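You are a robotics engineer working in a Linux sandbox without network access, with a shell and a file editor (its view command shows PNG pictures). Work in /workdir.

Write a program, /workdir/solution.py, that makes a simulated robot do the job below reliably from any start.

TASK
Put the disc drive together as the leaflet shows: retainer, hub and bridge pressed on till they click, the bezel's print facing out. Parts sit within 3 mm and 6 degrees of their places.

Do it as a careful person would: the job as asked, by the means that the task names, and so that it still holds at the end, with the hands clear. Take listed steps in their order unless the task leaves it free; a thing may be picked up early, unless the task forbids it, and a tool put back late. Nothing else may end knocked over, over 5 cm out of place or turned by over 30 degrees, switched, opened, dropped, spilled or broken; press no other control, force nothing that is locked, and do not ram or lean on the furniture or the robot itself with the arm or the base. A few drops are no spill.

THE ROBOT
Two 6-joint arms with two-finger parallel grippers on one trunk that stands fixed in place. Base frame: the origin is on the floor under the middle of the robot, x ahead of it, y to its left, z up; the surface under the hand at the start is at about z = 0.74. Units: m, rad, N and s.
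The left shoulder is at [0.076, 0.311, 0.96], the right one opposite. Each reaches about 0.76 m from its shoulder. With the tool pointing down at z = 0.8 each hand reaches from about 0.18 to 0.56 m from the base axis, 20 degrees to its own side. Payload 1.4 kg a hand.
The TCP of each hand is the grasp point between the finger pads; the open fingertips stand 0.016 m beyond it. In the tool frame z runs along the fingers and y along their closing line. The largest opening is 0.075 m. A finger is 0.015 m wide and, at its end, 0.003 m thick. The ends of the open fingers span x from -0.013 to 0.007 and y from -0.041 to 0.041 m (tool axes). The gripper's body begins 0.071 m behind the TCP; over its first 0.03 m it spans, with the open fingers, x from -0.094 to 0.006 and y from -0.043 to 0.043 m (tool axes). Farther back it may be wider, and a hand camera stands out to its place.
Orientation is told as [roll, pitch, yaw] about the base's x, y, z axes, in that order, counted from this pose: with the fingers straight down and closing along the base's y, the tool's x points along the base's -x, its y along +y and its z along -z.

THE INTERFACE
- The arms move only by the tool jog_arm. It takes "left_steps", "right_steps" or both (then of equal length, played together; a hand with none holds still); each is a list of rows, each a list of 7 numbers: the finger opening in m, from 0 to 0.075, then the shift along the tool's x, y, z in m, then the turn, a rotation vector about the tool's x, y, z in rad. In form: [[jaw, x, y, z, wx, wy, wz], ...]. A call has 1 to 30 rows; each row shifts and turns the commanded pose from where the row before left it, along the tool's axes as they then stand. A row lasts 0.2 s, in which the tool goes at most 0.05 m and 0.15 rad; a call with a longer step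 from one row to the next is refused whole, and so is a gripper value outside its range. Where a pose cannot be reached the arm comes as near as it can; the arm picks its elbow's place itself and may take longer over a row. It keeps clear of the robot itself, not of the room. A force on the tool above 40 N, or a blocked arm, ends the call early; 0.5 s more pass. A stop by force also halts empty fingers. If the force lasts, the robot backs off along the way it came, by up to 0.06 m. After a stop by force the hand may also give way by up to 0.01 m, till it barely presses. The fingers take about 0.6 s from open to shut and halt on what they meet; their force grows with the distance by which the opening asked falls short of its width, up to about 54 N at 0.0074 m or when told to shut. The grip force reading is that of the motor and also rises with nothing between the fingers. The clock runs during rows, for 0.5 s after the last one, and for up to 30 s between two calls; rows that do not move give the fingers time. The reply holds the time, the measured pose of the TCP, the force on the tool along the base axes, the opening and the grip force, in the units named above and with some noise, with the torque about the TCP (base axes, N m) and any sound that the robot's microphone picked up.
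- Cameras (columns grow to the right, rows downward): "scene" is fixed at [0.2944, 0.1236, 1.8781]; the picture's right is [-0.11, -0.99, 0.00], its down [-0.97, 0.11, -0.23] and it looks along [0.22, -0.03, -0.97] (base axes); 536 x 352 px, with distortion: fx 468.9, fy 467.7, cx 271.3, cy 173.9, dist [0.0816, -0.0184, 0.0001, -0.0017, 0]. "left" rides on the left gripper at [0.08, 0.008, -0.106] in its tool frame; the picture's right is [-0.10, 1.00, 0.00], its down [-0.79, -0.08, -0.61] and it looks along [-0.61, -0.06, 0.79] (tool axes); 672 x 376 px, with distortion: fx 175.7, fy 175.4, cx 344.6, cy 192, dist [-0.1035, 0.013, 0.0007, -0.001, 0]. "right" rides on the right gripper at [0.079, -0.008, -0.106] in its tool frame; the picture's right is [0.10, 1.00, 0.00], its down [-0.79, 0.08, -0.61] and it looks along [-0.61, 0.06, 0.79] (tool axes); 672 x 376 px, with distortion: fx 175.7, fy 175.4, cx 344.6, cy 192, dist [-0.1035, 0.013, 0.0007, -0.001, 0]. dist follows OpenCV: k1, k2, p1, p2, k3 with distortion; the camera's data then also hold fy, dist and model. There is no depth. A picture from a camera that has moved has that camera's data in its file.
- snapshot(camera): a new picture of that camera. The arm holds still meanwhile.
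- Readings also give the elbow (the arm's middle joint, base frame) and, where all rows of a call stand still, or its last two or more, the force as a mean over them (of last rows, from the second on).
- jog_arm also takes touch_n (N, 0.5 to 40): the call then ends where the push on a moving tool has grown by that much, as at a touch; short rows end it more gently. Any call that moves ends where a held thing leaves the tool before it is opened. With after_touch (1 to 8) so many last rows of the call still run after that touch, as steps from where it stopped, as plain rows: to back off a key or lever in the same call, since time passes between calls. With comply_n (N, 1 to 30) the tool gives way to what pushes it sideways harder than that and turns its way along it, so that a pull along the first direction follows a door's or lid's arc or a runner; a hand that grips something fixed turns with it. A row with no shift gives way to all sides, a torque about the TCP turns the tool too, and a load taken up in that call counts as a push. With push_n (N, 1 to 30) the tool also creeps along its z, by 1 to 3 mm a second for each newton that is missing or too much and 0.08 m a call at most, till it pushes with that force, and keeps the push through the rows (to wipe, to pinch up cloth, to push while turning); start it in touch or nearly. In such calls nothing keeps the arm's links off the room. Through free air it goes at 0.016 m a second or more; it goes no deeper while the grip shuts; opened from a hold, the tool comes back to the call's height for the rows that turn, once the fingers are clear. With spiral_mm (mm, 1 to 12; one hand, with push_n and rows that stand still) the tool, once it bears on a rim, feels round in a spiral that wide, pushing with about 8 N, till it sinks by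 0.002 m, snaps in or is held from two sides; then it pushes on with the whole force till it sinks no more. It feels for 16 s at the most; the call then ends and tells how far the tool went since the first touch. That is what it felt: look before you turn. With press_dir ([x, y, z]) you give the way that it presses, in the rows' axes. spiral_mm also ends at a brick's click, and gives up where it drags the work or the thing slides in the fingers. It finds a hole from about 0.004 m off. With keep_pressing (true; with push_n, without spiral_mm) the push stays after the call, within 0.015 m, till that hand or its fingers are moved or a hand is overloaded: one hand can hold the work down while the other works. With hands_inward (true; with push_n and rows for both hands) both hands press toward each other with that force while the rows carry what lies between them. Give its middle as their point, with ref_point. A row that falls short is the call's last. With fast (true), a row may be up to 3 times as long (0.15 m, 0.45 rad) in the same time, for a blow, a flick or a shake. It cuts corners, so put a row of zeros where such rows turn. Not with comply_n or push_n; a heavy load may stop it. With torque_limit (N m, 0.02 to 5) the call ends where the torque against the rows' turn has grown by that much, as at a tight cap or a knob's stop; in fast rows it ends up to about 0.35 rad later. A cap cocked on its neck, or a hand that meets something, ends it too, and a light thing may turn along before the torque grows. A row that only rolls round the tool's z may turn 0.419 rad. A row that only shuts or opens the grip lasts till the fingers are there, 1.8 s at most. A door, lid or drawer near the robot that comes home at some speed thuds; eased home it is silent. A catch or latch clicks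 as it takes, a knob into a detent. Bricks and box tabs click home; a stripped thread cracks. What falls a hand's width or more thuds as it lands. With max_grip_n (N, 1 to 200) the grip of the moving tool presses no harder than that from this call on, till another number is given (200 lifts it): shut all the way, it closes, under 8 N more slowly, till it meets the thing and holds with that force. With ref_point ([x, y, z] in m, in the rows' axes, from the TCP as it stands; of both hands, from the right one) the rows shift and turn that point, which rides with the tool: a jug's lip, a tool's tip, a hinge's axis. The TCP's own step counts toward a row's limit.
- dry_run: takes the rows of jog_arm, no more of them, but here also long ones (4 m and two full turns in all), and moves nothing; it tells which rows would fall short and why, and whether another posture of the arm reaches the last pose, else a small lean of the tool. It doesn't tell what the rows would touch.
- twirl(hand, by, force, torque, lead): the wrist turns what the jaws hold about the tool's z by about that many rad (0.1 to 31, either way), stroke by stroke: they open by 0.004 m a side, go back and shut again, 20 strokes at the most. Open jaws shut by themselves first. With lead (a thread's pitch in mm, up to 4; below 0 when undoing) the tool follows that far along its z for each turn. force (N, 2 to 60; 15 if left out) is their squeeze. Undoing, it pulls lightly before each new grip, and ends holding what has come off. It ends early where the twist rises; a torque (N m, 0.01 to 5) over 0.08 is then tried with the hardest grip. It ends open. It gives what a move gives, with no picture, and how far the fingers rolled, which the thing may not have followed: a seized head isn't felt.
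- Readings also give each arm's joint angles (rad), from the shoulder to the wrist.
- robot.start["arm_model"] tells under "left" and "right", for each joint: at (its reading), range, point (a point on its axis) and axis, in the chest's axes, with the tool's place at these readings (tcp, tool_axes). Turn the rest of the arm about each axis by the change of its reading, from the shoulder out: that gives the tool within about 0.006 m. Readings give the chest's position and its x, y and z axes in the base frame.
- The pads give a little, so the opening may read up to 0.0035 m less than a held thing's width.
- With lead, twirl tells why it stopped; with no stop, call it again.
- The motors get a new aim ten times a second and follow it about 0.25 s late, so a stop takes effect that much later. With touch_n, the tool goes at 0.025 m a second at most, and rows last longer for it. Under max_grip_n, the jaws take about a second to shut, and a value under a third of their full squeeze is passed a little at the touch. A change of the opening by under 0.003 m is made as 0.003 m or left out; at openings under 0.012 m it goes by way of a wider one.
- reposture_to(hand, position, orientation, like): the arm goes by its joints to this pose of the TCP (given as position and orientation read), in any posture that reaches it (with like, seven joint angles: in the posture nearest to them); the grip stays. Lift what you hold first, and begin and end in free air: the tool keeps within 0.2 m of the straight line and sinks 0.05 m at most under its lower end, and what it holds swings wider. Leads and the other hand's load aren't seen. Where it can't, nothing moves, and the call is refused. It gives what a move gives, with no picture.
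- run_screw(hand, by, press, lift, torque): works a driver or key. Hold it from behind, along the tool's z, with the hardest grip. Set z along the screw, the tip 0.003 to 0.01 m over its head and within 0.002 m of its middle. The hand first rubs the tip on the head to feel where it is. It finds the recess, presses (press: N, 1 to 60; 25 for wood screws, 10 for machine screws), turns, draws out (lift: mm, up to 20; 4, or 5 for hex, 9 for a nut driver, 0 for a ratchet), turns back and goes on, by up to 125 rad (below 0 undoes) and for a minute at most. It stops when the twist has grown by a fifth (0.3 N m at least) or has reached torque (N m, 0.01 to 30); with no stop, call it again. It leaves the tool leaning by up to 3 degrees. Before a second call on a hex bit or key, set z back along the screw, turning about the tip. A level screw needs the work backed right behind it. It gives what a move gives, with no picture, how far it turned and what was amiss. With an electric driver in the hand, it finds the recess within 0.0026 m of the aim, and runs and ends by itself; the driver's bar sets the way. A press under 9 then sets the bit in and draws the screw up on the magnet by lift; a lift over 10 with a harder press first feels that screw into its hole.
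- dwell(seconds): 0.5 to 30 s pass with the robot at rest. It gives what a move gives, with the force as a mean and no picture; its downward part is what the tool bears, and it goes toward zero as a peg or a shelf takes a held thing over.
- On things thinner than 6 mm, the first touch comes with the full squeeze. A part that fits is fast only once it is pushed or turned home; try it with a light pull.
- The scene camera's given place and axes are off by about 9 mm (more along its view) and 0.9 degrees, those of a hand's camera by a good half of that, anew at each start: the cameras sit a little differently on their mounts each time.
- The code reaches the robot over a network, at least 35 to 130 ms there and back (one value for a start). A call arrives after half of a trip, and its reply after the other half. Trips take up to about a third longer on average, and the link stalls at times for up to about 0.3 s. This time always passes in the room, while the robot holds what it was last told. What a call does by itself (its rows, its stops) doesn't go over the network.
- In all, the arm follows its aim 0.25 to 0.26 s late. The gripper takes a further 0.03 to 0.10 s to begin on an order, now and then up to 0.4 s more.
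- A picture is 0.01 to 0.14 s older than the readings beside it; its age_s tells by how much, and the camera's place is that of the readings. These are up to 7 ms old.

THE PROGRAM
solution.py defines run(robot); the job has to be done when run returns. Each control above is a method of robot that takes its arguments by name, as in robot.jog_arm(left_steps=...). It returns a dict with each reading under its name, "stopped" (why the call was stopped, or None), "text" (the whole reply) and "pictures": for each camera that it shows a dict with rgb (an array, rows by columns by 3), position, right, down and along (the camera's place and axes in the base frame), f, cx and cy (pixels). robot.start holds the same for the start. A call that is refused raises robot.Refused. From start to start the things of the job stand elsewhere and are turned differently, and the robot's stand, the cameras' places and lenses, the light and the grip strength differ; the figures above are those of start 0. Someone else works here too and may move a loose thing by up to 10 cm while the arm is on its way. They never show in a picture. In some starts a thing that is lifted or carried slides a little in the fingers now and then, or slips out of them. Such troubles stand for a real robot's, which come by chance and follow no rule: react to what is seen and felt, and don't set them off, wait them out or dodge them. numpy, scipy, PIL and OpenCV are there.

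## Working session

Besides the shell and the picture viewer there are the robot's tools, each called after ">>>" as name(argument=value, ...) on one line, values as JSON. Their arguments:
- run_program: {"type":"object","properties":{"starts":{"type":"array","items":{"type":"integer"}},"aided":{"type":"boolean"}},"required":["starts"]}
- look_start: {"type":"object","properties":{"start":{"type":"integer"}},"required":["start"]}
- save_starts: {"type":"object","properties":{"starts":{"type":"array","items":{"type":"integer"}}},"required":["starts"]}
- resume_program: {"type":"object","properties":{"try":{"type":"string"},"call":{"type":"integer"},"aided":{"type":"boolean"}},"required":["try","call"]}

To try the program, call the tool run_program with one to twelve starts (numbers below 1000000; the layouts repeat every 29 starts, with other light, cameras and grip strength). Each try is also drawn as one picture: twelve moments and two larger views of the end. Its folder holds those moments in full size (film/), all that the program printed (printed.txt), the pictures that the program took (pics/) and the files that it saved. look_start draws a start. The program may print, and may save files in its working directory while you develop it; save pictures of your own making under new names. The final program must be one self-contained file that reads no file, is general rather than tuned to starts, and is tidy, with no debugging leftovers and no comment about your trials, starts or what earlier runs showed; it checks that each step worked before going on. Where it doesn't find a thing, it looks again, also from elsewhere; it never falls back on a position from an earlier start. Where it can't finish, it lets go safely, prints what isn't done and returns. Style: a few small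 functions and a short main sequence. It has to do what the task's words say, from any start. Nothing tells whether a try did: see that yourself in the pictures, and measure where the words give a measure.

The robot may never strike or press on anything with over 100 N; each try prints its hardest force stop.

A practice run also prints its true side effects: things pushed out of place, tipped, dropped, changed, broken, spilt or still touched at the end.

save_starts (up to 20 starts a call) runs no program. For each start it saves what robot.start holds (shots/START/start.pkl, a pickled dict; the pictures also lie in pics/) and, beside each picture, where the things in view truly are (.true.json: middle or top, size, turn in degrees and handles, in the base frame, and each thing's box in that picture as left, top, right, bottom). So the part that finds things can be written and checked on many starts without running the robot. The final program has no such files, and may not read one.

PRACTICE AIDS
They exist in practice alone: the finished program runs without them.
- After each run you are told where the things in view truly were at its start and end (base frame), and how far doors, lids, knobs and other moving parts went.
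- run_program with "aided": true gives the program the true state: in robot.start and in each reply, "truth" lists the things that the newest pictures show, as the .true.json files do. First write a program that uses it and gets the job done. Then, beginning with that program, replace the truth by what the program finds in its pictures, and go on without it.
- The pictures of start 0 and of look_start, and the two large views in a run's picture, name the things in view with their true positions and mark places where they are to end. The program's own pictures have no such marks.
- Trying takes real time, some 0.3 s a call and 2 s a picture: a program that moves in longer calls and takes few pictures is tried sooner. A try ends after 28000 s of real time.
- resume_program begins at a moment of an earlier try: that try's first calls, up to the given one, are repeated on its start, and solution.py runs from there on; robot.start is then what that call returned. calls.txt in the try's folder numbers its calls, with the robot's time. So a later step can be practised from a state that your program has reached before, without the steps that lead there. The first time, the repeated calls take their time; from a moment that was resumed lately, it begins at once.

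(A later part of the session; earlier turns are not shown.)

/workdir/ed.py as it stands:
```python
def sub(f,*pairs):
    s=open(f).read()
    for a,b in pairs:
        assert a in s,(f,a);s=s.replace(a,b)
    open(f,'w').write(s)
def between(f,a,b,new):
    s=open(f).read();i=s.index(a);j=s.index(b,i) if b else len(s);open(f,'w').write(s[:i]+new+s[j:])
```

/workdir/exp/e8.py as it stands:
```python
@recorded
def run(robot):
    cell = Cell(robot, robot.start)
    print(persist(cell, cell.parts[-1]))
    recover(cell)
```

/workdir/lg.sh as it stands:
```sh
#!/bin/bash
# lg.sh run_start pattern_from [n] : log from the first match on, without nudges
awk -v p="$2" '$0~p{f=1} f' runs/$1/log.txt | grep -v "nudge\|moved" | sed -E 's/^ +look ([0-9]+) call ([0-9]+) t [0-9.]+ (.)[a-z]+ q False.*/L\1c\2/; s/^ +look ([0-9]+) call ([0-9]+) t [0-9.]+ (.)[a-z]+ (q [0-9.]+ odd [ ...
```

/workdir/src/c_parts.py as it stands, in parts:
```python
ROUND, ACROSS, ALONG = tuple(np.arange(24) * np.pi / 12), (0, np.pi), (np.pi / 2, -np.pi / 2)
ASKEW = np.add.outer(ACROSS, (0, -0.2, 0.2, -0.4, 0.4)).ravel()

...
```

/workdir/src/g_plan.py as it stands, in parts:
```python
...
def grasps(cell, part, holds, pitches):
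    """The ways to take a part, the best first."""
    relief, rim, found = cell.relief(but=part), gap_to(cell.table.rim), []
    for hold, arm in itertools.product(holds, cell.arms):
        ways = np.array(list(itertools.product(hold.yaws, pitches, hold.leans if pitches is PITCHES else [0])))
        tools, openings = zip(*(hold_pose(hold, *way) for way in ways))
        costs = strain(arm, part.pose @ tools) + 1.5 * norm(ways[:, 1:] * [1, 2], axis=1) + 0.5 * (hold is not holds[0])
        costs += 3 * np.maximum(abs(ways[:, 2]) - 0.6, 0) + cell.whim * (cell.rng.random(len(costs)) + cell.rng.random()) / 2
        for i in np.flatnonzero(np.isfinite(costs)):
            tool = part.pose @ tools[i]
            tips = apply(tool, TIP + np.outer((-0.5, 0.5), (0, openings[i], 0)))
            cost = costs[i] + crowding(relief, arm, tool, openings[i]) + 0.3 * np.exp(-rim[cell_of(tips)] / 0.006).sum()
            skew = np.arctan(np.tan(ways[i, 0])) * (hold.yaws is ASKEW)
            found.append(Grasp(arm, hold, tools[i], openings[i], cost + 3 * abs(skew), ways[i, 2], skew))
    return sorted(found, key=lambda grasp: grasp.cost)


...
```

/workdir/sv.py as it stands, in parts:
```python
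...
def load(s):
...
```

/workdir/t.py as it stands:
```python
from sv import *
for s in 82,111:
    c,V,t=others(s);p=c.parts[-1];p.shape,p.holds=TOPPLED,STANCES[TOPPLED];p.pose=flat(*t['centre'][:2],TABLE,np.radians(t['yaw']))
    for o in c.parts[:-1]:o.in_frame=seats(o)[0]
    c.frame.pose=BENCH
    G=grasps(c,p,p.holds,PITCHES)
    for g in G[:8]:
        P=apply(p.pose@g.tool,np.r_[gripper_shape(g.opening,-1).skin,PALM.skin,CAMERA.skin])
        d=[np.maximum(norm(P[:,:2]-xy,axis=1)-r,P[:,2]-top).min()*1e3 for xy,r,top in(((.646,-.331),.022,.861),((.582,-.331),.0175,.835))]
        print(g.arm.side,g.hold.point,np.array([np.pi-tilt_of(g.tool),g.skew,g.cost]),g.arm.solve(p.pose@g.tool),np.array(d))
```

```bash
cd /workdir && cat src/b_vis.py; cat sv.py
```

```text
# ---------------------------------------------------------------- fitting solid models to pictures

class Shape:
    """A union of coloured convex solids (corners in mm) with sample points on their edges and faces."""

    def __init__(self, *solids):
        self.solids, self.hulls, edges, faces = [], [], [], []
        for corners, colour in solids:
            v = np.array(corners, float) * MM
            hull, middle = ConvexHull(v), v.mean(0)
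            planes = np.unique(hull.equations.round(7), axis=0)
            self.solids.append((planes, middle, norm(v - middle, axis=1).max(), np.array(colour) / 255))
            self.hulls.append(v)
            faces.extend(v[hull.simplices])
            for f, g in ((f, g) for f, near in enumerate(hull.neighbors) for g in near if f < g):
                n1, n2 = hull.equations[[f, g], :3]
                if n1 @ n2 < 0.9999:
                    a, b = v[np.intersect1d(hull.simplices[f], hull.simplices[g])]
                    n = int(np.ceil(norm(b - a) / (2 * MM)))
                    edges += [(a + (b - a) * (t + 0.5) / n, (b - a) / n, n1, n2) for t in range(n)]
        self.points, self.along, self.n1, self.n2 = np.array(edges).transpose(1, 0, 2)
        self.corners, faces, rng = np.vstack(self.hulls), np.array(faces), np.random.default_rng(0)
        area = norm(np.cross(faces[:, 1] - faces[:, 0], faces[:, 2] - faces[:, 0]), axis=1)
        self.skin = np.einsum('nk,nkj->nj', rng.dirichlet(np.ones(3), 4000), rng.choice(faces, 4000, p=area / area.sum()))

    def cast(self, eye, rays, depth, colour):
        for planes, middle, radius, paint in self.solids:
            to = middle - eye
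            t = rays @ to
            i = np.flatnonzero((to @ to - t * t < radius ** 2) & (t - radius < depth))
            if len(i):
                slope = rays[i] @ planes[:, :3].T + 1e-12
                t = -(planes[:, :3] @ eye + planes[:, 3]) / slope
                enter = np.where(slope < 0, t, -1)
                face, near = enter.argmax(1), enter.max(1)
                hit = (near > 0) & (near < np.where(slope > 0, t, 9).min(1)) & (near < depth[i])
                depth[i[hit]] = near[hit]
                colour[i[hit]] = paint * (0.5 + 0.5 * np.maximum(planes[face[hit], 2:3], 0))


def cast(scene, rays):
    """Depth and colour (nan for none) that rays meet in a list of (shape, pose in the camera)."""
    depth, colour = np.full(len(rays), 9.0), np.full((len(rays), 3), np.nan)
    for shape, T in scene:
        shape.cast(inv(T)[:3, 3], rays @ T[:3, :3], depth, colour)
    return depth, colour


def likeness(seen, colour, hue=0.2):
    d = np.nan_to_num(np.log((seen + 0.1) / (colour + 0.1)))
    return np.exp(-0.5 * ((d.mean(-1) / 0.6) ** 2 + d.var(-1) / hue ** 2))


class View:
    """One picture. The poses that its methods take are in the camera's axes."""

    def __init__(self, picture, gain=1.0):
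        self.rgb = picture['rgb']
        self.img = cv2.GaussianBlur(np.float32(self.rgb * gain / 255), (0, 0), 0.5)
        self.focal = np.array([picture['f'], picture['fy']])
        self.centre = np.array([picture['cx'], picture['cy']])
        self.dist = picture['dist']
        self.pose, self.hand = np.eye(4), []

    def pixels(self, Q):
        z = np.maximum(Q[..., 2], 1e-3)
        x, y = Q[..., 0] / z, Q[..., 1] / z
        r = np.minimum(x * x + y * y, 20)
        k1, k2, p1, p2 = self.dist[:4]
        g = 1 + k1 * r + k2 * r * r
        return np.stack([x * g + 2 * p1 * x * y + p2 * (r + 2 * x * x),
                         y * g + 2 * p2 * x * y + p1 * (r + 2 * y * y)], -1) * self.focal + self.centre

    def sees(self, Q, margin=2):
        uv = self.pixels(Q)
        inside = ((uv > margin) & (uv < np.array(self.rgb.shape[1::-1]) - 1 - margin)).all(-1)
        return inside & (Q[..., 2] > 0.25 * norm(Q, axis=-1))

    def sample(self, uv):
        return cv2.remap(self.img, uv.astype(np.float32), None, cv2.INTER_CUBIC, borderMode=cv2.BORDER_REPLICATE)

    def colours(self, Q, others):
        """The picture's colours at an array of points, and whether each is in sight."""
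        sight = self.sees(Q)
        sight[sight] = cast(others, unit(Q[sight]))[0] > norm(Q[sight], axis=1) - 0.3 * MM
        return np.maximum(self.sample(self.pixels(Q)), 0), sight

    def among(self, things):
        """The hand and some things of the base frame, in the camera's axes."""
        return self.hand + [(shape, inv(self.pose) @ T) for shape, T in things]

    def outline(self, shape, T, others):
        """The visible edge points: place, pixel, normal, length and the colours on either side."""
        look = shape.points - inv(T)[:3, 3]
        a, b = (look * shape.n1).sum(1) < 0, (look * shape.n2).sum(1) < 0
        i = np.flatnonzero((a != b) | (a & ((shape.n1 * shape.n2).sum(1) < 0.75)))
        i = i[self.sees(apply(T, shape.points[i]))]
        Q, t = apply(T, shape.points[i]), shape.along[i] @ T[:3, :3].T
        uv, d = self.pixels(Q), self.pixels(Q + t / 2) - self.pixels(Q - t / 2)
        n, aside = unit(d[:, ::-1] * [1, -1]), unit(np.cross(Q, t)) * 1e-4
        aside *= (0.7 / (((self.pixels(Q + aside) - uv) * n).sum(1) + 1e-9))[:, None]
        depth, colour = cast([(shape, T), *others], unit(np.r_[Q, Q - aside, Q + aside]))
        _, lo, hi = colour.reshape(3, -1, 3)
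        ok = (depth[:len(Q)] > norm(Q, axis=1) - 0.3 * MM) & ~(norm(hi - lo, axis=1) < 0.08)
        ok &= np.isfinite(lo[:, 0]) | np.isfinite(hi[:, 0])
        return [v[ok] for v in (shape.points[i], uv, n, np.minimum(norm(d, axis=1), 3), lo, hi)]

    def edges_near(self, uv, n, lo, hi, reach):
        """Offsets and strengths of the picture's edges along each normal."""
        at = uv[:, None] + np.arange(-reach - 2.5, reach + 2.6, 0.5)[:, None] * n[:, None]
        along = n[:, None, ::-1] * [0.7, -0.7]
        seen = np.maximum(self.sample(at + along) + self.sample(at - along), 0) / 2
        lo, hi = lo[:, None], hi[:, None]
        slope = (seen[:, 6:-4] - seen[:, 4:-6]) / np.sqrt(cv2.blur(seen.mean(2), (41, 1))[:, 5:-5, None] + 0.03)
        before, after = np.where(np.isnan(lo), seen[:, :-10], lo), np.where(np.isnan(hi), seen[:, 10:], hi)
        sure = np.isfinite(hi + lo)[..., 0] | (norm(after - before, axis=2) > 0.35)
        hue = unit(after + 0.03) - unit(before + 0.03)
        g = np.where(sure, (slope * unit(after - before)).sum(2), norm(slope, axis=2))
        g = np.where(norm(hue, axis=2) > 0.3, np.minimum(norm(slope, axis=2), 4 * (slope * unit(hue)).sum(2)), g)
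        g = np.maximum(g, 0)
        like = 0.3 + 0.7 * likeness(seen[:, 3:-9], lo) * likeness(seen[:, 9:-3], hi)
        a, b, c = g[:, :-2], g[:, 1:-1], g[:, 2:]
        offset = np.arange(0.5 - reach, reach - 0.4, 0.5) + np.clip((c - a) / np.maximum(2 * b - a - c, 1e-6), -1, 1) / 4
        return offset, ((b > a) & (b >= c)) * like * b * b / (b * b + 0.05 ** 2)

    def fit(self, shape, T0, B, others, reach, x):
        """Pose, quality (0 to 1) and covariance of a shape near T0; B is its spread in its own axes."""
        for R in (reach, max(3, reach // 3), 3, 3)[reach <= 3:]:
            T = T0 @ step(B @ x)
            P, uv, n, w, lo, hi = self.outline(shape, T, others)
            if len(P) < 8:
                return T0, 0.0, B @ B.T
            offset, strength = self.edges_near(uv, n, lo, hi, R)
            g = np.stack([((self.pixels(apply(T, P + 1e-5 * e)) - uv) * n).sum(1) * 1e5 for e in np.eye(3)], 1)
            J, rows = np.c_[g, np.cross(P, g)] @ B, np.arange(len(P))
            dx = best_shift(J, strength, w, x, R) if R > 3 else 0 * x
            for sigma in (1.3, 1, 0.8, 0.6, 0.6):
                like = strength * np.exp(-0.5 * ((offset - (J @ dx)[:, None]) / sigma) ** 2)
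                best = rows, like.argmax(1)
                W = w * like[best] / (like.sum(1) + 0.15) * strength[best]
                H = J.T @ (J * W[:, None]) + np.eye(len(x))
                dx = np.linalg.solve(H, J.T @ (W * offset[best]) - x)
            x = x + dx
        self.marks = dict(uv=uv + n * (J @ dx)[:, None], l=like[best])  # DEV
        return T0 @ step(B @ x), np.average(like[best], weights=w * rarity(n, w)), B @ np.linalg.solve(H, B.T)


def rarity(normals, lengths):
    """Weights that let the short ends of a long part count as well."""
    scatter = normals.T @ (normals * lengths[:, None]) / lengths.sum() + 0.05 * np.eye(2)
    return (normals @ np.linalg.inv(scatter) * normals).sum(1)


def best_shift(J, strength, w, x, reach):
    """Random search, coarse to fine, for the step that lays most edge points on edges."""
    rng = np.random.default_rng(0)
    some = rng.permutation(len(J))[:400]
    J, rows, dx = J[some], np.arange(len(some)), 0 * x
    C = np.linalg.inv(np.eye(len(x)) + J.T @ J / len(J) / (reach / 2.5) ** 2)
    for blur in np.geomspace(reach / 5, 0.7, 4):
        table = cv2.GaussianBlur(strength[some], (0, 1), 2 * blur, borderType=cv2.BORDER_CONSTANT) * 5 * blur
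        table = np.minimum(table, 1) * w[some, None] / w[some].sum()
        table[:, [0, -1]] = 0
        X = np.vstack([dx, dx + rng.standard_normal((1200, len(x))) @ np.linalg.cholesky(C).T])
        column = np.clip((2 * (X @ J.T + reach) - 0.5).astype(int), 0, table.shape[1] - 1)
        best = X[np.argsort(0.003 * ((x + X) ** 2).sum(1) - table[rows, column].sum(1))[:30]]
        dx = best[:3].mean(0) if blur > 0.8 else best[0]
        C = (best - dx).T @ (best - dx) / 30 + 0.05 * C
    return dx


def locate(view, shape, guess, B, others=(), tries=1, good=0.55):
    """Fit a shape near a guess; all poses are in the base frame here."""
    T0, others = inv(view.pose) @ guess, view.among(others)
    P = shape.points[::7]
    P = P[view.sees(apply(T0, P), -30)]
    if len(P) == 0:
        return guess, 0.0, B @ B.T
    moves = [view.pixels(apply(T0 @ step(b), P)) - view.pixels(apply(T0, P)) for b in B.T]
    reach = int(np.clip(2 * np.median(np.sqrt(np.square(moves).sum((0, 2)))), 3, 28))
    rng, best = np.random.default_rng(1), None
    for attempt in range(tries):
        found = view.fit(shape, T0, B, others, reach, rng.standard_normal(B.shape[1]) * (attempt > 0))
        if best is None or found[1] > best[1]:
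            best = found
            marks = getattr(view, 'marks', None)  # DEV
        if best[1] > good:
            break
    view.__dict__.setdefault('shown', []).append(marks)  # DEV
    return view.pose @ best[0], best[1], best[2]


def resemblance(view, shape, T, things):
    """How well the picture has a shape's colours at a pose, and how well it shows that pose."""
    scene = view.among([(shape, T), *things])
    Q = apply(inv(view.pose) @ T, shape.skin)
    seen, sight = view.colours(Q[None], scene)
    if sight.mean() < 0.08:
        return 0.0, 0.0
    rays = unit(Q[sight[0]])
    aside = unit(np.cross(rays, np.random.default_rng(0).standard_normal(rays.shape))) * 1.3 / view.focal[0]
    paint, left, right = (cast(scene, unit(rays + k * aside))[1] for k in (0, -1, 1))
    inner = 1 - np.tanh(np.nan_to_num(norm(unit(left) - unit(right), axis=1), nan=1) * 3)
    like = np.average(likeness(seen[sight], paint, 0.12), weights=inner)
    return like, np.sqrt(sight.mean()) * (0.3 / max(norm(Q.mean(0)), 0.22)) ** 2


def examine(view, shape, guess, B, others, tries=1):
    """Fit a shape near a guess, and score the fit by its edges and its colours."""
    T, quality, _ = locate(view, shape, guess, B, others, tries)
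    return T, quality * resemblance(view, shape, T, others)[0]


def on_hole(view, T, height):
    """Shift a pose sideways so that the hole in the part's top lies on the dark spot in the picture."""
    if not height:
        return T
    y, x = np.mgrid[-30:31, -30:31] / 5
    seen = view.sample(view.pixels(apply(inv(view.pose) @ T, np.dstack([x, y, 0 * x + height]) * MM))).sum(2)
    r = np.hypot(x, y)[10:-10, 10:-10]
    spot, ring = np.clip(2.4 - r, 0, 1), (r > 2.4) & (r < 4)
    darkness = cv2.matchTemplate(seen, np.float32(spot / spot.sum() - ring / ring.sum()), cv2.TM_CCORR)
    at = np.array(cv2.minMaxLoc(darkness)[2]) / 5 - 2
    return T @ pose((*at * MM, 0)) if norm(at) < 1.9 else T
"""replay of recorded surveys"""
from lib import *
import lib,glob
from plot import grid
lib.log=lambda *a:None
class Fake:
    def snapshot(s,camera): return dict(pictures={camera:s.o['picture']},truth=s.o['truth'],text='')
def starts():return sorted({int(f.split('start')[1].split('/')[0]) for f in glob.glob('runs/*/survey.pkl')}-set(range(58)))
def load(s):
    st,out=pickle.load(open(sorted(glob.glob(f'runs/*_start{s}/survey.pkl'))[-1],'rb'));f=Fake();c=Cell(f,st);views=[];truth={}
    for o in out:
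        for t in o['truth']:truth[t['name'],tuple(np.round(t['centre'],2))]=t
    for a in c.arms:
        mine=[o for o in out if o['side']==a.side]
        for i,o in enumerate(mine[-1:]+mine[::-1] if s<70 else mine):
            f.o=o;a.q=o['q'];a.width=o['width'];v=c.look(a)
            if i:views.append(v)
            else:a.gain=white_balance(v)
    return c,views,list(truth.values())
def show(im):
    im=np.nan_to_num(im)
    if im.ndim==2:im=np.dstack([im]*3)
    return np.ascontiguousarray((np.clip(im,0,1)*255).astype(np.uint8)[::-1,::-1,::-1])
def cached(s):
    c,V,tr=load(s);f=f'v/frame{s}.pkl'
    if os.path.exists(f):
        c.frame.pose,errs,poses=pickle.load(open(f,'rb'))
        for a,e in zip(c.arms,errs):a.error=e
        for v,p in zip(V,poses):v.pose=p
    else:
        find_frame(c,V);pickle.dump((c.frame.pose,[a.error for a in c.arms],[v.pose for v in V]),open(f,'wb'))
    return c,V,tr
def others(s):
    """survey with all but the bezel found"""
    c,V,tr=cached(s);f=f'v/others{s}.pkl'
    if not os.path.exists(f):
        c.table=Table(V,c.scene());claim_places(c,V,{p.name:p for p in c.parts[:-1]}.values())
        pickle.dump(([p.pose for p in c.parts],c.table.taken,c.table.rim),open(f,'wb'))
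    poses,c.table.taken,c.table.rim=pickle.load(open(f,'rb'))
    for p,T in zip(c.parts,poses):p.pose=T
    L=pickle.load(open('layouts.pkl','rb'))[s%29]
    return c,V,[t for t in L if 'bezel' in t['name']][0]
```

```bash
cd /workdir && python3 - <<'E'
import ed
ed.sub('src/c_parts.py',("ASKEW = np.add.outer(ACROSS, (0, -0.2, 0.2, -0.4, 0.4)).ravel()","ASKEW = np.add.outer(ACROSS, np.arange(-2, 3) / 4).ravel()"))
ed.sub('src/g_plan.py',("cost + 3 * abs(skew)","cost + 0.5 * abs(skew)"))
E
./build.sh exp/e8.py && python3 t.py; ./lg.sh 029 'SHIFT|PRESENT|TROUBLE|gripped|SLID' 40 200
```

```text
right (50, 0, 0) [ 0.8  -0.25  9.72] [0.09 1.32 0.78 0.32 1.79 0.21] [-3.4  35.73]
right (50, 0, 0) [ 0.9  -0.5   9.87] [0.14 1.3  0.86 0.22 2.03 0.4 ] [ 6.76 41.67]
right (50, 0, 0) [ 0.85 -0.5  10.  ] [0.14 1.35 0.73 0.35 2.01 0.41] [ 6.68 42.56]
right (50, 0, 0) [ 0.85 -0.25 10.06] [0.1  1.27 0.92 0.19 1.8  0.2 ] [-3.39 32.29]
right (50, 0, 0) [ 0.9  -0.25 10.5 ] [0.1  1.23 1.02 0.07 1.81 0.19] [-3.39 29.12]
right (50, 0, 0) [ 0.8   0.   11.21] [0.05 1.29 0.83 0.28 1.58 0.  ] [-14.8    9.14]
right (-50, 0, 0) [ 0.75 -0.5  11.35] [0.13 0.95 1.49 0.09 1.96 0.44] [17.28 -8.42]
right (-50, 0, 0) [ 0.8  -0.5  11.38] [ 0.14  0.94  1.55 -0.    1.99  0.43] [23.74 -8.05]
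right (50, 0, 0) [ 0.8  -0.25 10.38] [0.09 1.31 0.79 0.32 1.79 0.2 ] [-3.4  35.73]
right (50, 0, 0) [ 0.85 -0.5  10.61] [0.13 1.34 0.74 0.35 2.01 0.41] [ 6.68 42.56]
right (50, 0, 0) [ 0.9  -0.5  10.64] [0.14 1.3  0.87 0.22 2.03 0.39] [ 6.76 41.67]
right (50, 0, 0) [ 0.85 -0.25 10.91] [0.09 1.26 0.92 0.19 1.8  0.2 ] [-3.39 32.29]
right (50, 0, 0) [ 0.9  -0.25 11.41] [0.1  1.23 1.03 0.07 1.81 0.19] [-3.39 29.12]
right (-50, 0, 0) [ 0.75 -0.5  11.58] [0.13 0.95 1.49 0.09 1.97 0.44] [17.28 -8.42]
right (-50, 0, 0) [ 0.8  -0.5  11.59] [ 0.14  0.94  1.55 -0.    1.99  0.43] [23.74 -8.05]
right (-50, 0, 0) [ 0.7  -0.5  11.69] [0.12 0.97 1.42 0.19 1.94 0.45] [10.88 -9.03]awk: fatal: cannot open file `runs/029/log.txt' for reading: No such file or directory
```

```bash
cd /workdir && cat lg.sh; ls runs | tail -5; for s in 24 82 111; do ./lg.sh 029_start$s 'SHIFT|PRESENT|TROUBLE|gripped|SLID|hold|line_up' 60 170; echo; done
```

```text
#!/bin/bash
# lg.sh run_start pattern_from [n] : log from the first match on, without nudges
awk -v p="$2" '$0~p{f=1} f' runs/$1/log.txt | grep -v "nudge\|moved" | sed -E 's/^ +look ([0-9]+) call ([0-9]+) t [0-9.]+ (.)[a-z]+ q False.*/L\1c\2/; s/^ +look ([0-9]+) call ([0-9]+) t [0-9.]+ (.)[a-z]+ (q [0-9.]+ odd [0-9]+).*/L\1c\2 \4/; s/ +/ /g; s/([0-9]\.[0-9])[0-9]([] ])/\1\2/g' | awk '/^L[0-9]/{printf "%s",$0;next}1' | head -${3:-40} | cut -c1-${4:-170}
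028_start296
029_start111
029_start24
029_start53
029_start82
SHIFT blue damper right (0, 0, 0) tilt 0.0 lean 0.0 0.0 cost 0.164 1.303 elbow 1.166 [0.3 0.0]
L12c39 spot blue damper 0.543 [-0.1 1.1 0.6 0.5 -0.4 0. ] z 0.0 tilt 0
L13c42 spot blue damper 0.429 [-0.3 -1.2 0.3 0.1 -0.4 0. ] z 0.0 tilt 0
 line_up 0 height -0.697 off [ 1.2 0.6 -0.2 1.5 -6.0 -2.6]
L14c45 spot blue damper 0.367 [-0.3 -0.4 0.8 -0.2 -0.2 0. ] z -0.257 tilt 0
 line_up 0 height 7.147 off [ 3.0 3.1 -0.7 11.6 -13.1 -2.6]
L15c48 spot blue damper 0.421 [ 0.1 0.2 1.1 0.0 -0.5 0. ] z -0.212 tilt 0
 line_up 1 height 7.228 off [ 0.3 0.3 -0.0 1.8 -0.3 4.4]
 sink 13.228 short 3.928 [ 0. 21. 2. -3. 2. 0.]
 sink 8.0 short 8.373 [ 0. 0. -2. 0. 0. 0.]
 touched -1.932 z -1.719 r 0.4 [1.0 1.1 2. ]
L16c53 spot blue damper 0.306 [-0.8 -0.9 0.2 0.3 -0.7 0. ] z -1.714 tilt 0
 around [-1.3 0.3 0.5 ]
 gripped 13.6 14 at [-2.0 0. 16.2] [-0.7 0.9 0.4]
 PUT 1.3 [ 0.4 -0.1]
L17c60 hold 0.103 [ 0.6 0.2 0. -0. 0. 0. ] hole [-0.5 -0.5] err [ 0.6 -0.1 -1.1] true-seat [ 165.9 -204.4 74.5] tilt 0
 sink 13.487 short 5.089 [ 0. 23. -2. 0. 0. 0.]
SHIFT white gear left (0, 0, 4) tilt 0.0 lean 0.0 0.0 cost 0.1 0.262 elbow 1.253 [ 0.3 -0.0]
L18c75 spot white gear 0.678 [ 0.8 -1.1 -0.7 -0.2 0.2 -0. ] z 0.0 tilt 0
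L19c78 spot white gear 0.449 [-0.5 -0.8 -0.4 0.7 -0.4 -0. ] z 0.005 tilt 0
 line_up 0 height -1.231 off [ 0.8 -0.9 -0.1 -3.5 -4.2 3.9]
L20c81 spot white gear 0.391 [ 0.4 -0.4 0.3 1.3 -3.3 -0. ] z 0.267 tilt 0
 line_up 0 height 9.277 off [ 0.9 -1.2 -0.1 -5.0 -3.8 0.9]
L21c84 spot white gear 0.448 [ 0.9 0.2 -0.0 2.8 -2.6 -0. ] z 0.326 tilt 0
 line_up 1 height 9.456 off [ 0.1 -1.1 -0.2 -4.9 0.2 -1.0]
 sink 15.456 short 6.578 [ 2. 21. 0. 0. 2. 0.]
 touched 0.642 z 0.665 r 0.451 [0.8 1.0 2.0]
L22c87 spot white gear 0.363 [-0.0 -0.1 -0.1 3.9 -2.2 0. ] z 0.663 tilt 0
 around [0.0 0.7 0.0]
 gripped 12.1 14 at [-1.4 0. 19.5] [ 0.8 -0.1 0.3]
 PUT 0.262 [0.3 0.2]
L23c94 hold 0.223 [-0.1 0.4 -0. 0. -0. -0. ] hole [ 0.5 -0.3 ] err [ 1.1 -2.9 0.2] true-seat [-182.6 -170.8 70. ] tilt 1
 sink 12.111 short 6.155 [-1. 29. -2. 3. 0. 0.]
SHIFT frame left (-68.3, 6, 27) tilt 0.4 lean 0.0 0.0 cost 0.737 0.115 elbow 1.238 [0.5 0.0]
L24c107 spot frame 0.567 [-0.0 1.6 -0.0 0.8 -2.3 0.0] z 0.037 tilt 0
L25c110 spot frame 0.479 [ 1.1 -0.6 -0.5 -1.7 -1.8 -1.5] z 0.184 tilt 0
 line_up 0 height -6.235 off [ 1.1 -0.3 0.2 -1.4 -4.4 -0.4]
L26c113 spot frame 0.488 [-0.4 1.2 1.0 0.9 -5.4 -0.7] z -0.327 tilt 0
 line_up 1 height -1.936 off [ 1.1 -0.8 0.2 -3.6 -4.3 -3.1]
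L27c116 spot frame 0.427 [ 0.8 -1.0 0.3 -0. -1.2 -0.5] z 0.202 tilt 0
 line_up 0 height 11.509 off [ 7.3 -2.3 1.5 -8.8 -29.0 -0.4]
L28c119 spot frame 0.439 [ 0.4 -0.2 1.4 2.3 -2.1 -1.4] z -0.242 tilt 0
 line_up 1 height 1.617 off [-0.3 0.2 -0.0 1.1 1.5 -1.9 ]
 gripped 12.7 12.5 at [ 24.6 -68.3 38.0] [-0.2 1.6 -0.5]
 PUT 0.108 [0.3 0. ]
L29c126 hold 0.446 [ 0.5 -0.5 0.9 -1.7 1.1 -4.6 ] hole [0. 0.] err [ 0.6 -0.5 -3.1] true-seat [-0. -0. 4.] tilt 2
 sink 10.289 short 6.245 [ 1. 14. 0. -19. 2. -2.]
L30c135 q 0.598 odd 0SHIFT bezel right (50, 0, 0) tilt 0.8 lean 0.0 -0.2 cost 10.109 3.1 elbow 0.7 [ 0.6 -0.2]
L31c142 spot bezel 0.396 [ 2.7 -3.5 2.6 -2.2 1.0 -46.0] z 0.0 tilt 85
L32c145 spot bezel 0.478 [ 0.0 -0.8 -0.2 -0.1 -3.5 31.6] z 0.549 tilt 85
 line_up 0 height 5.053 off [ 3.0 -0.8 2.0 -20.6 -9.9 27.7]
L33c148 spot bezel 0.476 [-0.4 1.0 0.4 0.7 6.5 -5.6] z 0.472 tilt 85
 line_up 1 height 3.028 off [-0.7 0.3 -0.5 4.0 2.8 -3.2]
L34c151 spot bezel 0.396 [-2.0 0.6 0.4 -3.5 -2.8 2.2] z 0.609 tilt 85
 line_up 0 height 42.456 off [ 19.8 -0.7 33.3 -8.3 -61.9 -2.5]
L35c154 spot bezel 0.483 [-0.0 -2. 0.5 -2.5 -4.5 -3.5] z 0.733 tilt 85
 line_up 1 height 3.048 off [ -7.4 -0.8 -11.5 -1.4 27.5 -4.1]
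L36c157 spot bezel 0.552 [-0.9 0.1 -0.8 -2.7 -0.1 3.7 ] z 1.359 tilt 85
 line_up 2 height 11.856 off [-2.6 -1.2 -1.6 -9.2 13. 2.8]
L37c160 spot bezel 0.455 [-1.2 0.7 0.6 3.2 -3.8 -0.6] z 0.7 tilt 85

SHIFT blue damper right (0, 0, 0) tilt 0.0 lean 0.0 0.0 cost 0.148 1.762 elbow 1.172 [0.3 0.0]
L12c39 spot blue damper 0.496 [ 0.0 0.9 0.9 0.2 -0.2 0. ] z 0.0 tilt 0
L13c42 spot blue damper 0.495 [ 0.0 -0.4 0.9 0.2 -0.3 -0. ] z 0.066 tilt 0
 line_up 0 height -0.513 off [-0.0 0.0 -0.0 0.3 0.2 -0.7 ]
L14c45 spot blue damper 0.474 [-0.5 -1.0 0.2 1.2 -0.9 0. ] z 0.138 tilt 0
 line_up 0 height 7.015 off [ 1.6 2.4 -0.5 9.7 -6.5 -0.7]
L15c48 spot blue damper 0.416 [-0.2 -0.7 0.8 0.3 -0.0 -0. ] z -0.389 tilt 0
 line_up 1 height 7.379 off [ 0.0 0.1 -0.0 0.6 -0.1 -0.7 ]
 sink 13.379 short 4.399 [ 0. 21. 1. 0. 1. 0.]
 sink 8.0 short 7.454 [ 0. 2. -1. 2. 0. 0.]
 touched -2.327 z -2.797 r 0.439 [0.6 1.2 2.0]
L16c53 spot blue damper 0.319 [-1.0 -1.7 0.4 0.1 -0.4 0. ] z -2.791 tilt 0
 around [-2.5 0.1 0.3]
 gripped 13.5 14 at [-3.2 0. 16.1] [-0.8 1.2 0.8]
 PUT 1.758 [ 0.4 -0.1]
L17c60 hold 0.144 [-1.0 -0.9 -0. -0. -0. 0. ] hole [0.5 0.1] err [-1.3 -1.2 -1.7] true-seat [ 192.5 -210.8 76.5] tilt 0
 sink 13.788 short 4.973 [ 1. 24. 0. 2. 2. 2.]
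SHIFT white gear left (0, 0, 4) tilt 0.0 lean 0.0 0.0 cost 0.1 0.256 elbow 1.256 [ 0.3 -0.0]
L18c75 spot white gear 0.669 [ 1.5 -2.9 -2.0 -0.5 0.1 0. ] z 0.0 tilt 0
L19c78 spot white gear 0.514 [ 0.3 -0.7 -1.0 3.8 -1.9 0. ] z 0.0 tilt 0
 line_up 0 height -0.999 off [ 1.9 -0.4 0.0 -0.3 -10.3 5.0]
L20c81 spot white gear 0.372 [-0.0 -0.8 -0.6 1.3 -3.1 -0. ] z -0.041 tilt 0
 line_up 0 height 4.753 off [ 2.3 -3.8 -0.6 -15.4 -8.2 -2. ]
L21c84 spot white gear 0.394 [-0.9 -0.0 -0.8 2.0 1.1 0. ] z 0.164 tilt 0
 line_up 1 height 4.368 off [-0.7 1.2 0.2 5. 1.9 4.7]
L22c87 spot white gear 0.401 [-0.3 -1.0 0.3 2.8 -1.1 0. ] z 0.429 tilt 0
 line_up 2 height 4.905 off [ 0.1 0.3 0.0 1.8 -0.8 -1.1]
 sink 10.905 short 4.282 [ 0. 16. -1. -1. 0. 0.]
 sink 8.0 short 7.801 [0. 0. 1. 0. 0. 0.]
 touched -2.171 z -1.373 r 0.453 [0.8 0.9 2.0]
L23c92 spot white gear 0.346 [-0.1 0.4 -0.3 1.4 -2.6 -0. ] z -1.368 tilt 0
 around [-0.7 0.1 0.1]
 gripped 12.2 14 at [-2.2 0. 19.6] [1.1 0. 1.1 ]
 PUT 0.256 [0.3 0.2]
L24c99 hold 0.218 [ 0.0 0.2 -0. 0. -0. 0. ] hole [ 0.1 -0.1 ] err [ 1.9 -2.2 -3. ] true-seat [-183.6 -170.7 72. ] tilt 0
 sink 13.2 short 3.785 [ 0. 44. 0. 4. 1. 0.]
 sink 8.0 short 7.826 [-1. 5. -6. 5. 0. 0.]
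SHIFT frame left (-68.3, 6, 27) tilt 0.4 lean 0.0 0.0 cost 0.737 0.113 elbow 1.233 [0.5 0.0]
L25c114 spot frame 0.525 [ 1.6 2. -0.5 3.9 -8.9 -0.7] z 0.055 tilt 0
L26c117 spot frame 0.487 [ 0.1 1.2 -0.7 -0.4 -7.4 -0.4] z 0.222 tilt 0
 line_up 0 height -4.802 off [ 1.1 -0.7 0.2 -3.1 -4.4 -0.0]
L27c120 spot frame 0.477 [ 0.6 1.6 -0.0 2.2 -9. -0.7] z 0.3 tilt 0
 line_up 1 height -3.136 off [ 1.2 -0.8 0.2 -3.7 -4.8 -0.7]
L28c123 spot frame 0.482 [-0.2 -0.0 -1.1 -1.1 -2.5 -1.1] z 0.701 tilt 0
 line_up 0 height 7.829 off [ 7.3 -1.6 1.5 -4.1 -28.9 -6.0]
L29c126 spot frame 0.487 [-0.9 1.2 0.4 1.1 -2.8 1.8] z -0.333 tilt 0
 line_up 1 height 3.254 off [-2.7 1.2 -0.6 4.5 10.6 4.8]
L30c129 spot frame 0.461 [ 0.7 0.3 -0.2 0.5 -2.9 -1.3] z 0.273 tilt 0
 line_up 2 height 3.273 off [ 0.1 0.2 0.0 1.4 -0.7 0.4]
 gripped 12.7 12.5 at [ 25.4 -68.3 39.4] [0. 0. 0.]
 PUT 0.103 [0.3 0. ]
L31c136 hold 0.439 [ 1.9 0.7 -0.9 1.1 -8.4 -2.3] hole [0. 0.] err [ 1.7 0.7 -5. ] true-seat [-0. 0. 4.] tilt 2
 sink 9.278 short 5.676 [ 0. 14. -2. -19. 2. 0.]
L32c145 q 0.578 odd 2SHIFT bezel right (50, 0, 0) tilt 0.8 lean 0.0 -0.2 cost 9.811 3.379 elbow 0.792 [ 0.6 -0.2]
L33c152 spot bezel 0.451 [ -4.6 -2.6 -3.1 -1.0 0.4 -34.1] z 0.0 tilt 85
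L34c155 spot bezel 0.5 [ 0.7 -1.2 3.0 -6.4 0.7 17.3] z -0.482 tilt 85
 line_up 0 height -6.0 off [ 1.0 0.4 0.6 -6.2 -2.6 16.4 ]
L35c158 spot bezel 0.516 [ 1.0 0.2 0.8 0.0 -3.1 5.0] z 2.341 tilt 85
 line_up 1 height 10.953 off [ 5.2 0.9 8.9 -7.3 -12.0 21.3]
L36c161 spot bezel 0.494 [ 1.5 -0.0 0.3 -11.1 4.3 -8.9] z 2.582 tilt 85

SHIFT blue damper right (0, 0, 0) tilt 0.1 lean 0.0 0.0 cost 0.168 1.384 elbow 1.265 [0.3 0.0]
L12c39 spot blue damper 0.548 [ 0.2 0.7 0.8 0.4 -0.0 -0. ] z 0.0 tilt 0
L13c42 spot blue damper 0.461 [-0.7 -1.4 0.1 0.8 -0.6 0. ] z 0.073 tilt 0
 line_up 0 height -1.028 off [ 0.5 0.8 -0.1 3.2 -1.7 0.7]
L14c45 spot blue damper 0.443 [-0.2 -0.3 0.9 1.0 -0.4 0. ] z -0.542 tilt 0
 line_up 0 height 6.707 off [ 3.5 4.5 -0.7 17.6 -13.7 0.7]
L15c48 spot blue damper 0.453 [-0.5 -0.8 0.3 0.6 -0.8 0. ] z -0.239 tilt 0
 line_up 1 height 6.582 off [ 0.6 0.8 -0.1 3.1 -2.2 0.6]
 sink 12.582 short 3.877 [ 0. 22. -2. 2. 2. 0.]
 sink 8.0 short 8.0 [0. 0. 0. 0. 0. 0.]
 touched -2.0 z -2.566 r 0.438 [0.7 1.5 1.9]
L16c53 spot blue damper 0.404 [-0.2 -1.0 0.0 1.6 -0.6 0. ] z -2.561 tilt 0
 around [-3.4 0.0 0.4]
L17c54 spot blue damper 0.4 [-0.2 -0.6 0.3 1.6 -0.8 0. ] z -2.7 tilt 0
 line_up 0 height -0.053 off [ 1.6 2.8 -0.4 11.5 -5.7 0.7]
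L18c57 spot blue damper 0.384 [-0.1 0.2 1.1 1.8 -0.5 0. ] z -2.865 tilt 0
 line_up 1 height 5.828 off [ 1.5 2.5 -0.3 10.2 -5.4 0.6]
L19c60 spot blue damper 0.391 [-0.3 -0.9 1.0 0.9 -0.2 0. ] z -2.538 tilt 0
 line_up 2 height 5.495 off [-1.2 -1.2 0.1 -4.3 5.3 0.6]
L20c63 spot blue damper 0.404 [-0.3 -0.2 1.4 0.5 -1.0 0. ] z -2.585 tilt 0
 line_up 3 height 5.6 off [-0.4 -0.3 0.0 -1.2 1.8 0.5]
 sink 11.6 short 5.341 [ 0. 15. 0. 0. 2. 0.]
 touched -0.647 z -2.9 r 0.442 [0.4 0.6 0.7]
L21c66 spot blue damper 0.363 [-0.5 -1.4 0.2 1.1 -0.2 0. ] z -2.938 tilt 0
 around [0.2 0.4 0.2]
 gripped 13.7 14 at [ 0.4 -0. 16.2] [-0.2 0.9 0.6]
 PUT 1.383 [ 0.4 -0.1]
L22c73 hold 0.133 [ 0.3 1.4 0. -0. -0. 0. ] hole [0. 0.] err [-0.6 -1.3 -2.4] true-seat [ 192.7 -207.8 76.5] tilt 1
 sink 12.317 short 4.958 [ 0. 21. -2. 2. 0. 0.]
SHIFT white gear left (0, 0, 4) tilt 0.0 lean 0.0 0.0 cost 0.181 0.316 elbow 1.185 [ 0.3 -0.0]
L23c88 spot white gear 0.538 [ 0.8 0.3 -1.2 -0.7 1.7 0. ] z 0.0 tilt 0
L24c91 spot white gear 0.497 [ 0.2 0.1 -0.6 -0.8 1.5 0. ] z 0.017 tilt 0
 line_up 0 height -1.312 off [ 0.4 -0.8 -0.0 -3.4 -1.6 -0.1]
L25c94 spot white gear 0.458 [ 0.6 0.2 -0.4 -0.7 1.8 0. ] z -0.0 tilt 0
 line_up 0 height 8.8 off [ 1.7 -1.9 -0.3 -7.5 -6.5 1.7]
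L26c97 spot white gear 0.391 [ 0.7 -0.2 -0.8 0.4 0.6 -0. ] z 0.189 tilt 0
 line_up 1 height 8.816 off [ 1.5 -1.3 -0.2 -5.0 -5.9 1.6]
L27c100 spot white gear 0.491 [ 0.9 0.3 -1.1 0.7 -1.1 0. ] z 0.202 tilt 0
 line_up 2 height 8.738 off [-0.7 0.4 0.1 1.6 3.0 -0.3 ]
 sink 14.738 short 5.827 [ 0. 21. 0. 2. 0. 0.]
 touched -0.614 z -0.3 r 0.4 [1.2 0.4 2.1 ]
L28c103 spot white gear 0.389 [-1.0 0.8 -0.1 1.3 1.2 0. ] z -0.309 tilt 0
 around [0.3 0.8 0.3]
 gripped 12.2 14 at [-1.1 -0. 19.9 ] [-0.2 -1.5 0.8]
 PUT 0.316 [0.3 0.2]
L29c110 hold 0.232 [-0.1 -0.3 -0. 0. 0. 0. ] hole [ 0.1 -0.5] err [-0. -3.2 0.6] true-seat [-181.4 -156.9 69. ] tilt 0
 sink 12.979 short 6.899 [ 2. 32. -7. 11. 0. 0.]
SHIFT frame left (-68.3, 6, 27) tilt 0.4 lean 0.0 0.0 cost 0.737 0.114 elbow 1.233 [0.5 0.0]
L30c123 spot frame 0.561 [ 0.9 0.1 1.1 -0.6 -1.8 -3.7] z 0.044 tilt 0
L31c126 spot frame 0.557 [-0.0 -0.7 0.5 -2.6 -1.6 1.0] z 0.146 tilt 0
 line_up 0 height -5.207 off [-0.4 0.2 -0.0 1.0 1.6 -0.7]
L32c129 spot frame 0.562 [-1.0 -0.1 0.4 -3.3 -2.2 1.9 ] z -0.058 tilt 0
 line_up 1 height -5.268 off [-0.8 -0.0 -0.1 -0.6 3.5 -0.8]
L33c132 spot frame 0.571 [-0.5 -0.5 0.4 -5.2 -0.7 0.0] z -0.084 tilt 0
 line_up 2 height 2.233 off [-0.8 0.1 -0.1 0.7 3.2 -0.7]
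L34c135 spot frame 0.538 [ 0.5 -1.5 0.7 -4.5 0.3 -1.6] z -0.082 tilt 0
 line_up 0 height 10.029 off [ 7.7 -1.0 1.6 -1.0 -30.9 -3.5]
L35c138 spot frame 0.5 [-0.2 -0.6 1.4 -1.9 2.4 -0.4] z -0.457 tilt 0
 line_up 1 height 4.982 off [-2.0 1.3 -0.5 6.2 7.7 -0.4]
L36c141 spot frame 0.539 [-1.1 -0.3 0.4 -1.7 1.8 2.7] z 0.176 tilt 0
```

```bash
cd /workdir && for s in 24 82 111; do ./lg.sh 029_start$s 'PRESENT' 60 190 | grep -E "PRESENT|gripped|TROUBLE|hold|SLID|PUT" | head -7; echo; done
```

```text
PRESENT 0.596 [0.3 0.1] 2.758 0.612 [ -6.4 -1.2 -0.9 90. -33.2 18.7] [ 1.6 0. -0.2 -2.3] [(np.float64(3.7), 0.4), (np.float64(1.9), -0.13), (np.float64(8.6), 0.04)]
 gripped 8.7 10 at [ 0.3 0. 30.4] [ 0.0 -1.1 -0.0]
TROUBLE out of reach ['persist', 'mount', 'shift', 'stand_up', 'glide']
 PUT 0.996 [0.4 0.1]
L50c221 hold 0.062 [ 0.3 0.5 -0.0 11.4 -0.5 2.7] hole [0. 0.] err [10. -2.9 12.4] true-seat [-198.6 241.6 50. ] tilt 57
 gripped 9.3 10 at [-2.5 -0. 15.8] [ 0.7 -0.1 -0.0]
L68c291 q 0.538 odd 10 hold 0.305 [ -1.3 -0.3 -0.3 -18.6 14.4 -1.8] hole [0. 0.] err [ 0.4 0.6 -1.8] true-seat [-4.3 -0.1 77. ] tilt 1

PRESENT 0.613 [0.3 0.1] 2.758 0.593 [ -6.5 -0.1 0.3 -15.1 27.0 26.2] [ 2.1 0. -0.4 -3. ] [(np.float64(4.2), 0.41), (np.float64(2.4), -0.07), (np.float64(10.7), 0.04)]
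 gripped 9.4 10 at [ 0.4 0. 22.9] [0.0 0.0 0. ]
 PUT 1.086 [0.4 0.2]
L52c239 hold 0.265 [ 1.1 0.0 0.1 -6.2 -2.6 3.6] hole [0. 0.] err [-2.1 -0.7 0.9] true-seat [-201.6 243.5 108. ] tilt 1
 gripped 9.1 10 at [-3.4 0. 15.7] [ 0.8 -0.7 0.8]
L58c269 q 0.711 odd 3 hold 0.3 [ -1.7 -0.3 -0.1 -15.2 25.3 -3.2] hole [0. 0.] err [ 0.6 0.4 -1.4] true-seat [-2.3 -1.1 75. ] tilt 0
L59c272 q 0.583 odd 2 hold 0.395 [ -1.8 -0.3 -0.1 -15.3 24.9 -1.6] hole [0. 0.] err [-0.7 -0. -0.4] true-seat [-1.3 -1. 25. ] tilt 1

PRESENT 0.567 [0.3 0.1] 2.758 0.5 [-1.9 -3.6 6.0 4.6 51.9 60.5] [ 1.8 0. -0.3 -1.6] [(np.float64(3.9), 0.4), (np.float64(2.2), -0.13), (np.float64(6.9), 0.04)]
 gripped 8.6 10 at [-1.1 -0. 29.7] [-0.5 -1.2 -0. ]
TROUBLE out of reach ['persist', 'mount', 'shift', 'stand_up', 'glide']
 PUT 1.008 [0.4 0.1]
L50c221 SLID 0.218 0.347 [ 6.4 0.0 -3.3 1.2 -327.5 11.1]
 hold 0.218 [ 0. -0. 0. -0. -0. -0.] hole [0. 0.] err [ 3.1 -0.1 10. ] true-seat [-192.5 239.7 48. ] tilt 24
 gripped 9.4 10 at [-2.7 -0. 15.6] [1.3 0.5 0.4]
```

```bash
cd /workdir && for s in 24 111; do ./lg.sh 029_start$s 'PRESENT' 16 130 | tail -n +2; echo; done
```

```text
L47c202 spot bezel 0.456 [ -0.1 5.9 -1.0 -4.8 -5.8 -11.8] z 120.0 tilt 2
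L48c205 spot bezel 0.414 [-1.6 0.2 -2.9 -3.0 0.9 4.9] z 120.056 tilt 2
 line_up 0 height 0.902 off [-0.8 -0.3 0.1 -1.5 3.4 2.2]
L49c208 spot bezel 0.3 [-1.2 -0.5 -4.1 -4.3 -1.1 3.1] z 119.951 tilt 2
 line_up 0 height 1.463 off [-1.2 0.3 -7.4 -2.2 -1.8 -1.7]
 gripped 8.7 10 at [ 0.3 0. 30.4] [ 0.0 -1.1 -0.0]
TROUBLE out of reach ['persist', 'mount', 'shift', 'stand_up', 'glide']
STEP bezel 1
 PUT 0.996 [0.4 0.1]
L50c221 hold 0.062 [ 0.3 0.5 -0.0 11.4 -0.5 2.7] hole [0. 0.] err [10. -2.9 12.4] true-seat [-198.6 241.6 50. ] tilt 57
 !! 258.7 stopped in row 7 (left hand): the held thing left the tool; the commanded pose is now the measured one ['stopped in row 
L51c232L52c235L53c238L54c241L55c244L56c249L57c252L58c255L59c258L60c261FRAME [35, 34, 35, 36, 62, 59, 58, 61, 21, 17, 21, 24, 33, 1
SURVEY [0.61, 0.0, 0.59, 0.0, 0.65, 0.58, 0.59, 0.0, 0.0, 0.6] fra 0.0 0.341,0.005,-90; blu 0.3 0.437,0.186,0; blu 0.3 0.437,-0.16
PART bezel 0.964 left 0.0
L61c266 spot bezel 0.5 [ 1.6 -0.6 0.5 -23. 7.1 -0.2] z 0.0 tilt 0

L47c202 spot bezel 0.405 [ -0.5 8.0 0.1 -9. -2. -34.2] z 120.0 tilt 4
L48c205 spot bezel 0.335 [-0.0 0.4 -1.4 -9.0 -1.5 0.6] z 120.109 tilt 4
 line_up 0 height 0.023 off [-0.9 -1.1 0.1 -6.9 4.5 -0.9]
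L49c208 spot bezel 0.293 [ -0.4 -1.0 -1.9 -14.1 1.1 6.0] z 119.776 tilt 4
 line_up 0 height 1.674 off [-0.3 -1.1 -6.5 -9.2 -4.0 -0.9]
 gripped 8.6 10 at [-1.1 -0. 29.7] [-0.5 -1.2 -0. ]
TROUBLE out of reach ['persist', 'mount', 'shift', 'stand_up', 'glide']
STEP bezel 1
 PUT 1.008 [0.4 0.1]
L50c221 SLID 0.218 0.347 [ 6.4 0.0 -3.3 1.2 -327.5 11.1]
 hold 0.218 [ 0. -0. 0. -0. -0. -0.] hole [0. 0.] err [ 3.1 -0.1 10. ] true-seat [-192.5 239.7 48. ] tilt 24
 sink 16.624 short 15.634 [-2. 5. -5. 5. 1. -2.]
L51c234L52c237L53c240L54c243L55c246L56c251L57c254L58c257L59c260L60c263FRAME [39, 34, 40, 31, 68, 59, 67, 55, 21, 19, 24, 19, 16, 3
SURVEY [0.55, 0.0, 0.59, 0.0, 0.61, 0.66, 0.76, 0.0, 0.0, 0.7] fra 0.0 0.340,0.004,-90; blu 0.3 0.437,0.187,0; blu 0.3 0.433,-0.18
PART bezel 1.082 left 0.0
```

```bash
cd /workdir && ls runs/029_start82 | head -20; python3 - <<'E'
import pickle
L=pickle.load(open('layouts.pkl','rb'))[24]
for t in L:
    if any(k in t['name'] for k in ('bezel','valve','board','mat')): print(t['name'],t.get('centre'),t.get('size'),t.get('yaw'))
E
```

```text
calls.txt
film
film.png
log.txt
pics
plays.pkl
printed.txt
rec.pkl
solution.py
front bezel [0.657, -0.277, 0.746] [0.14, 0.01, 0.028] 4.0
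small red valve [0.454, -0.331, 0.784] [0.03, 0.03, 0.078] -82.0
small red valve [0.518, -0.331, 0.784] [0.03, 0.03, 0.078] -102.0
```

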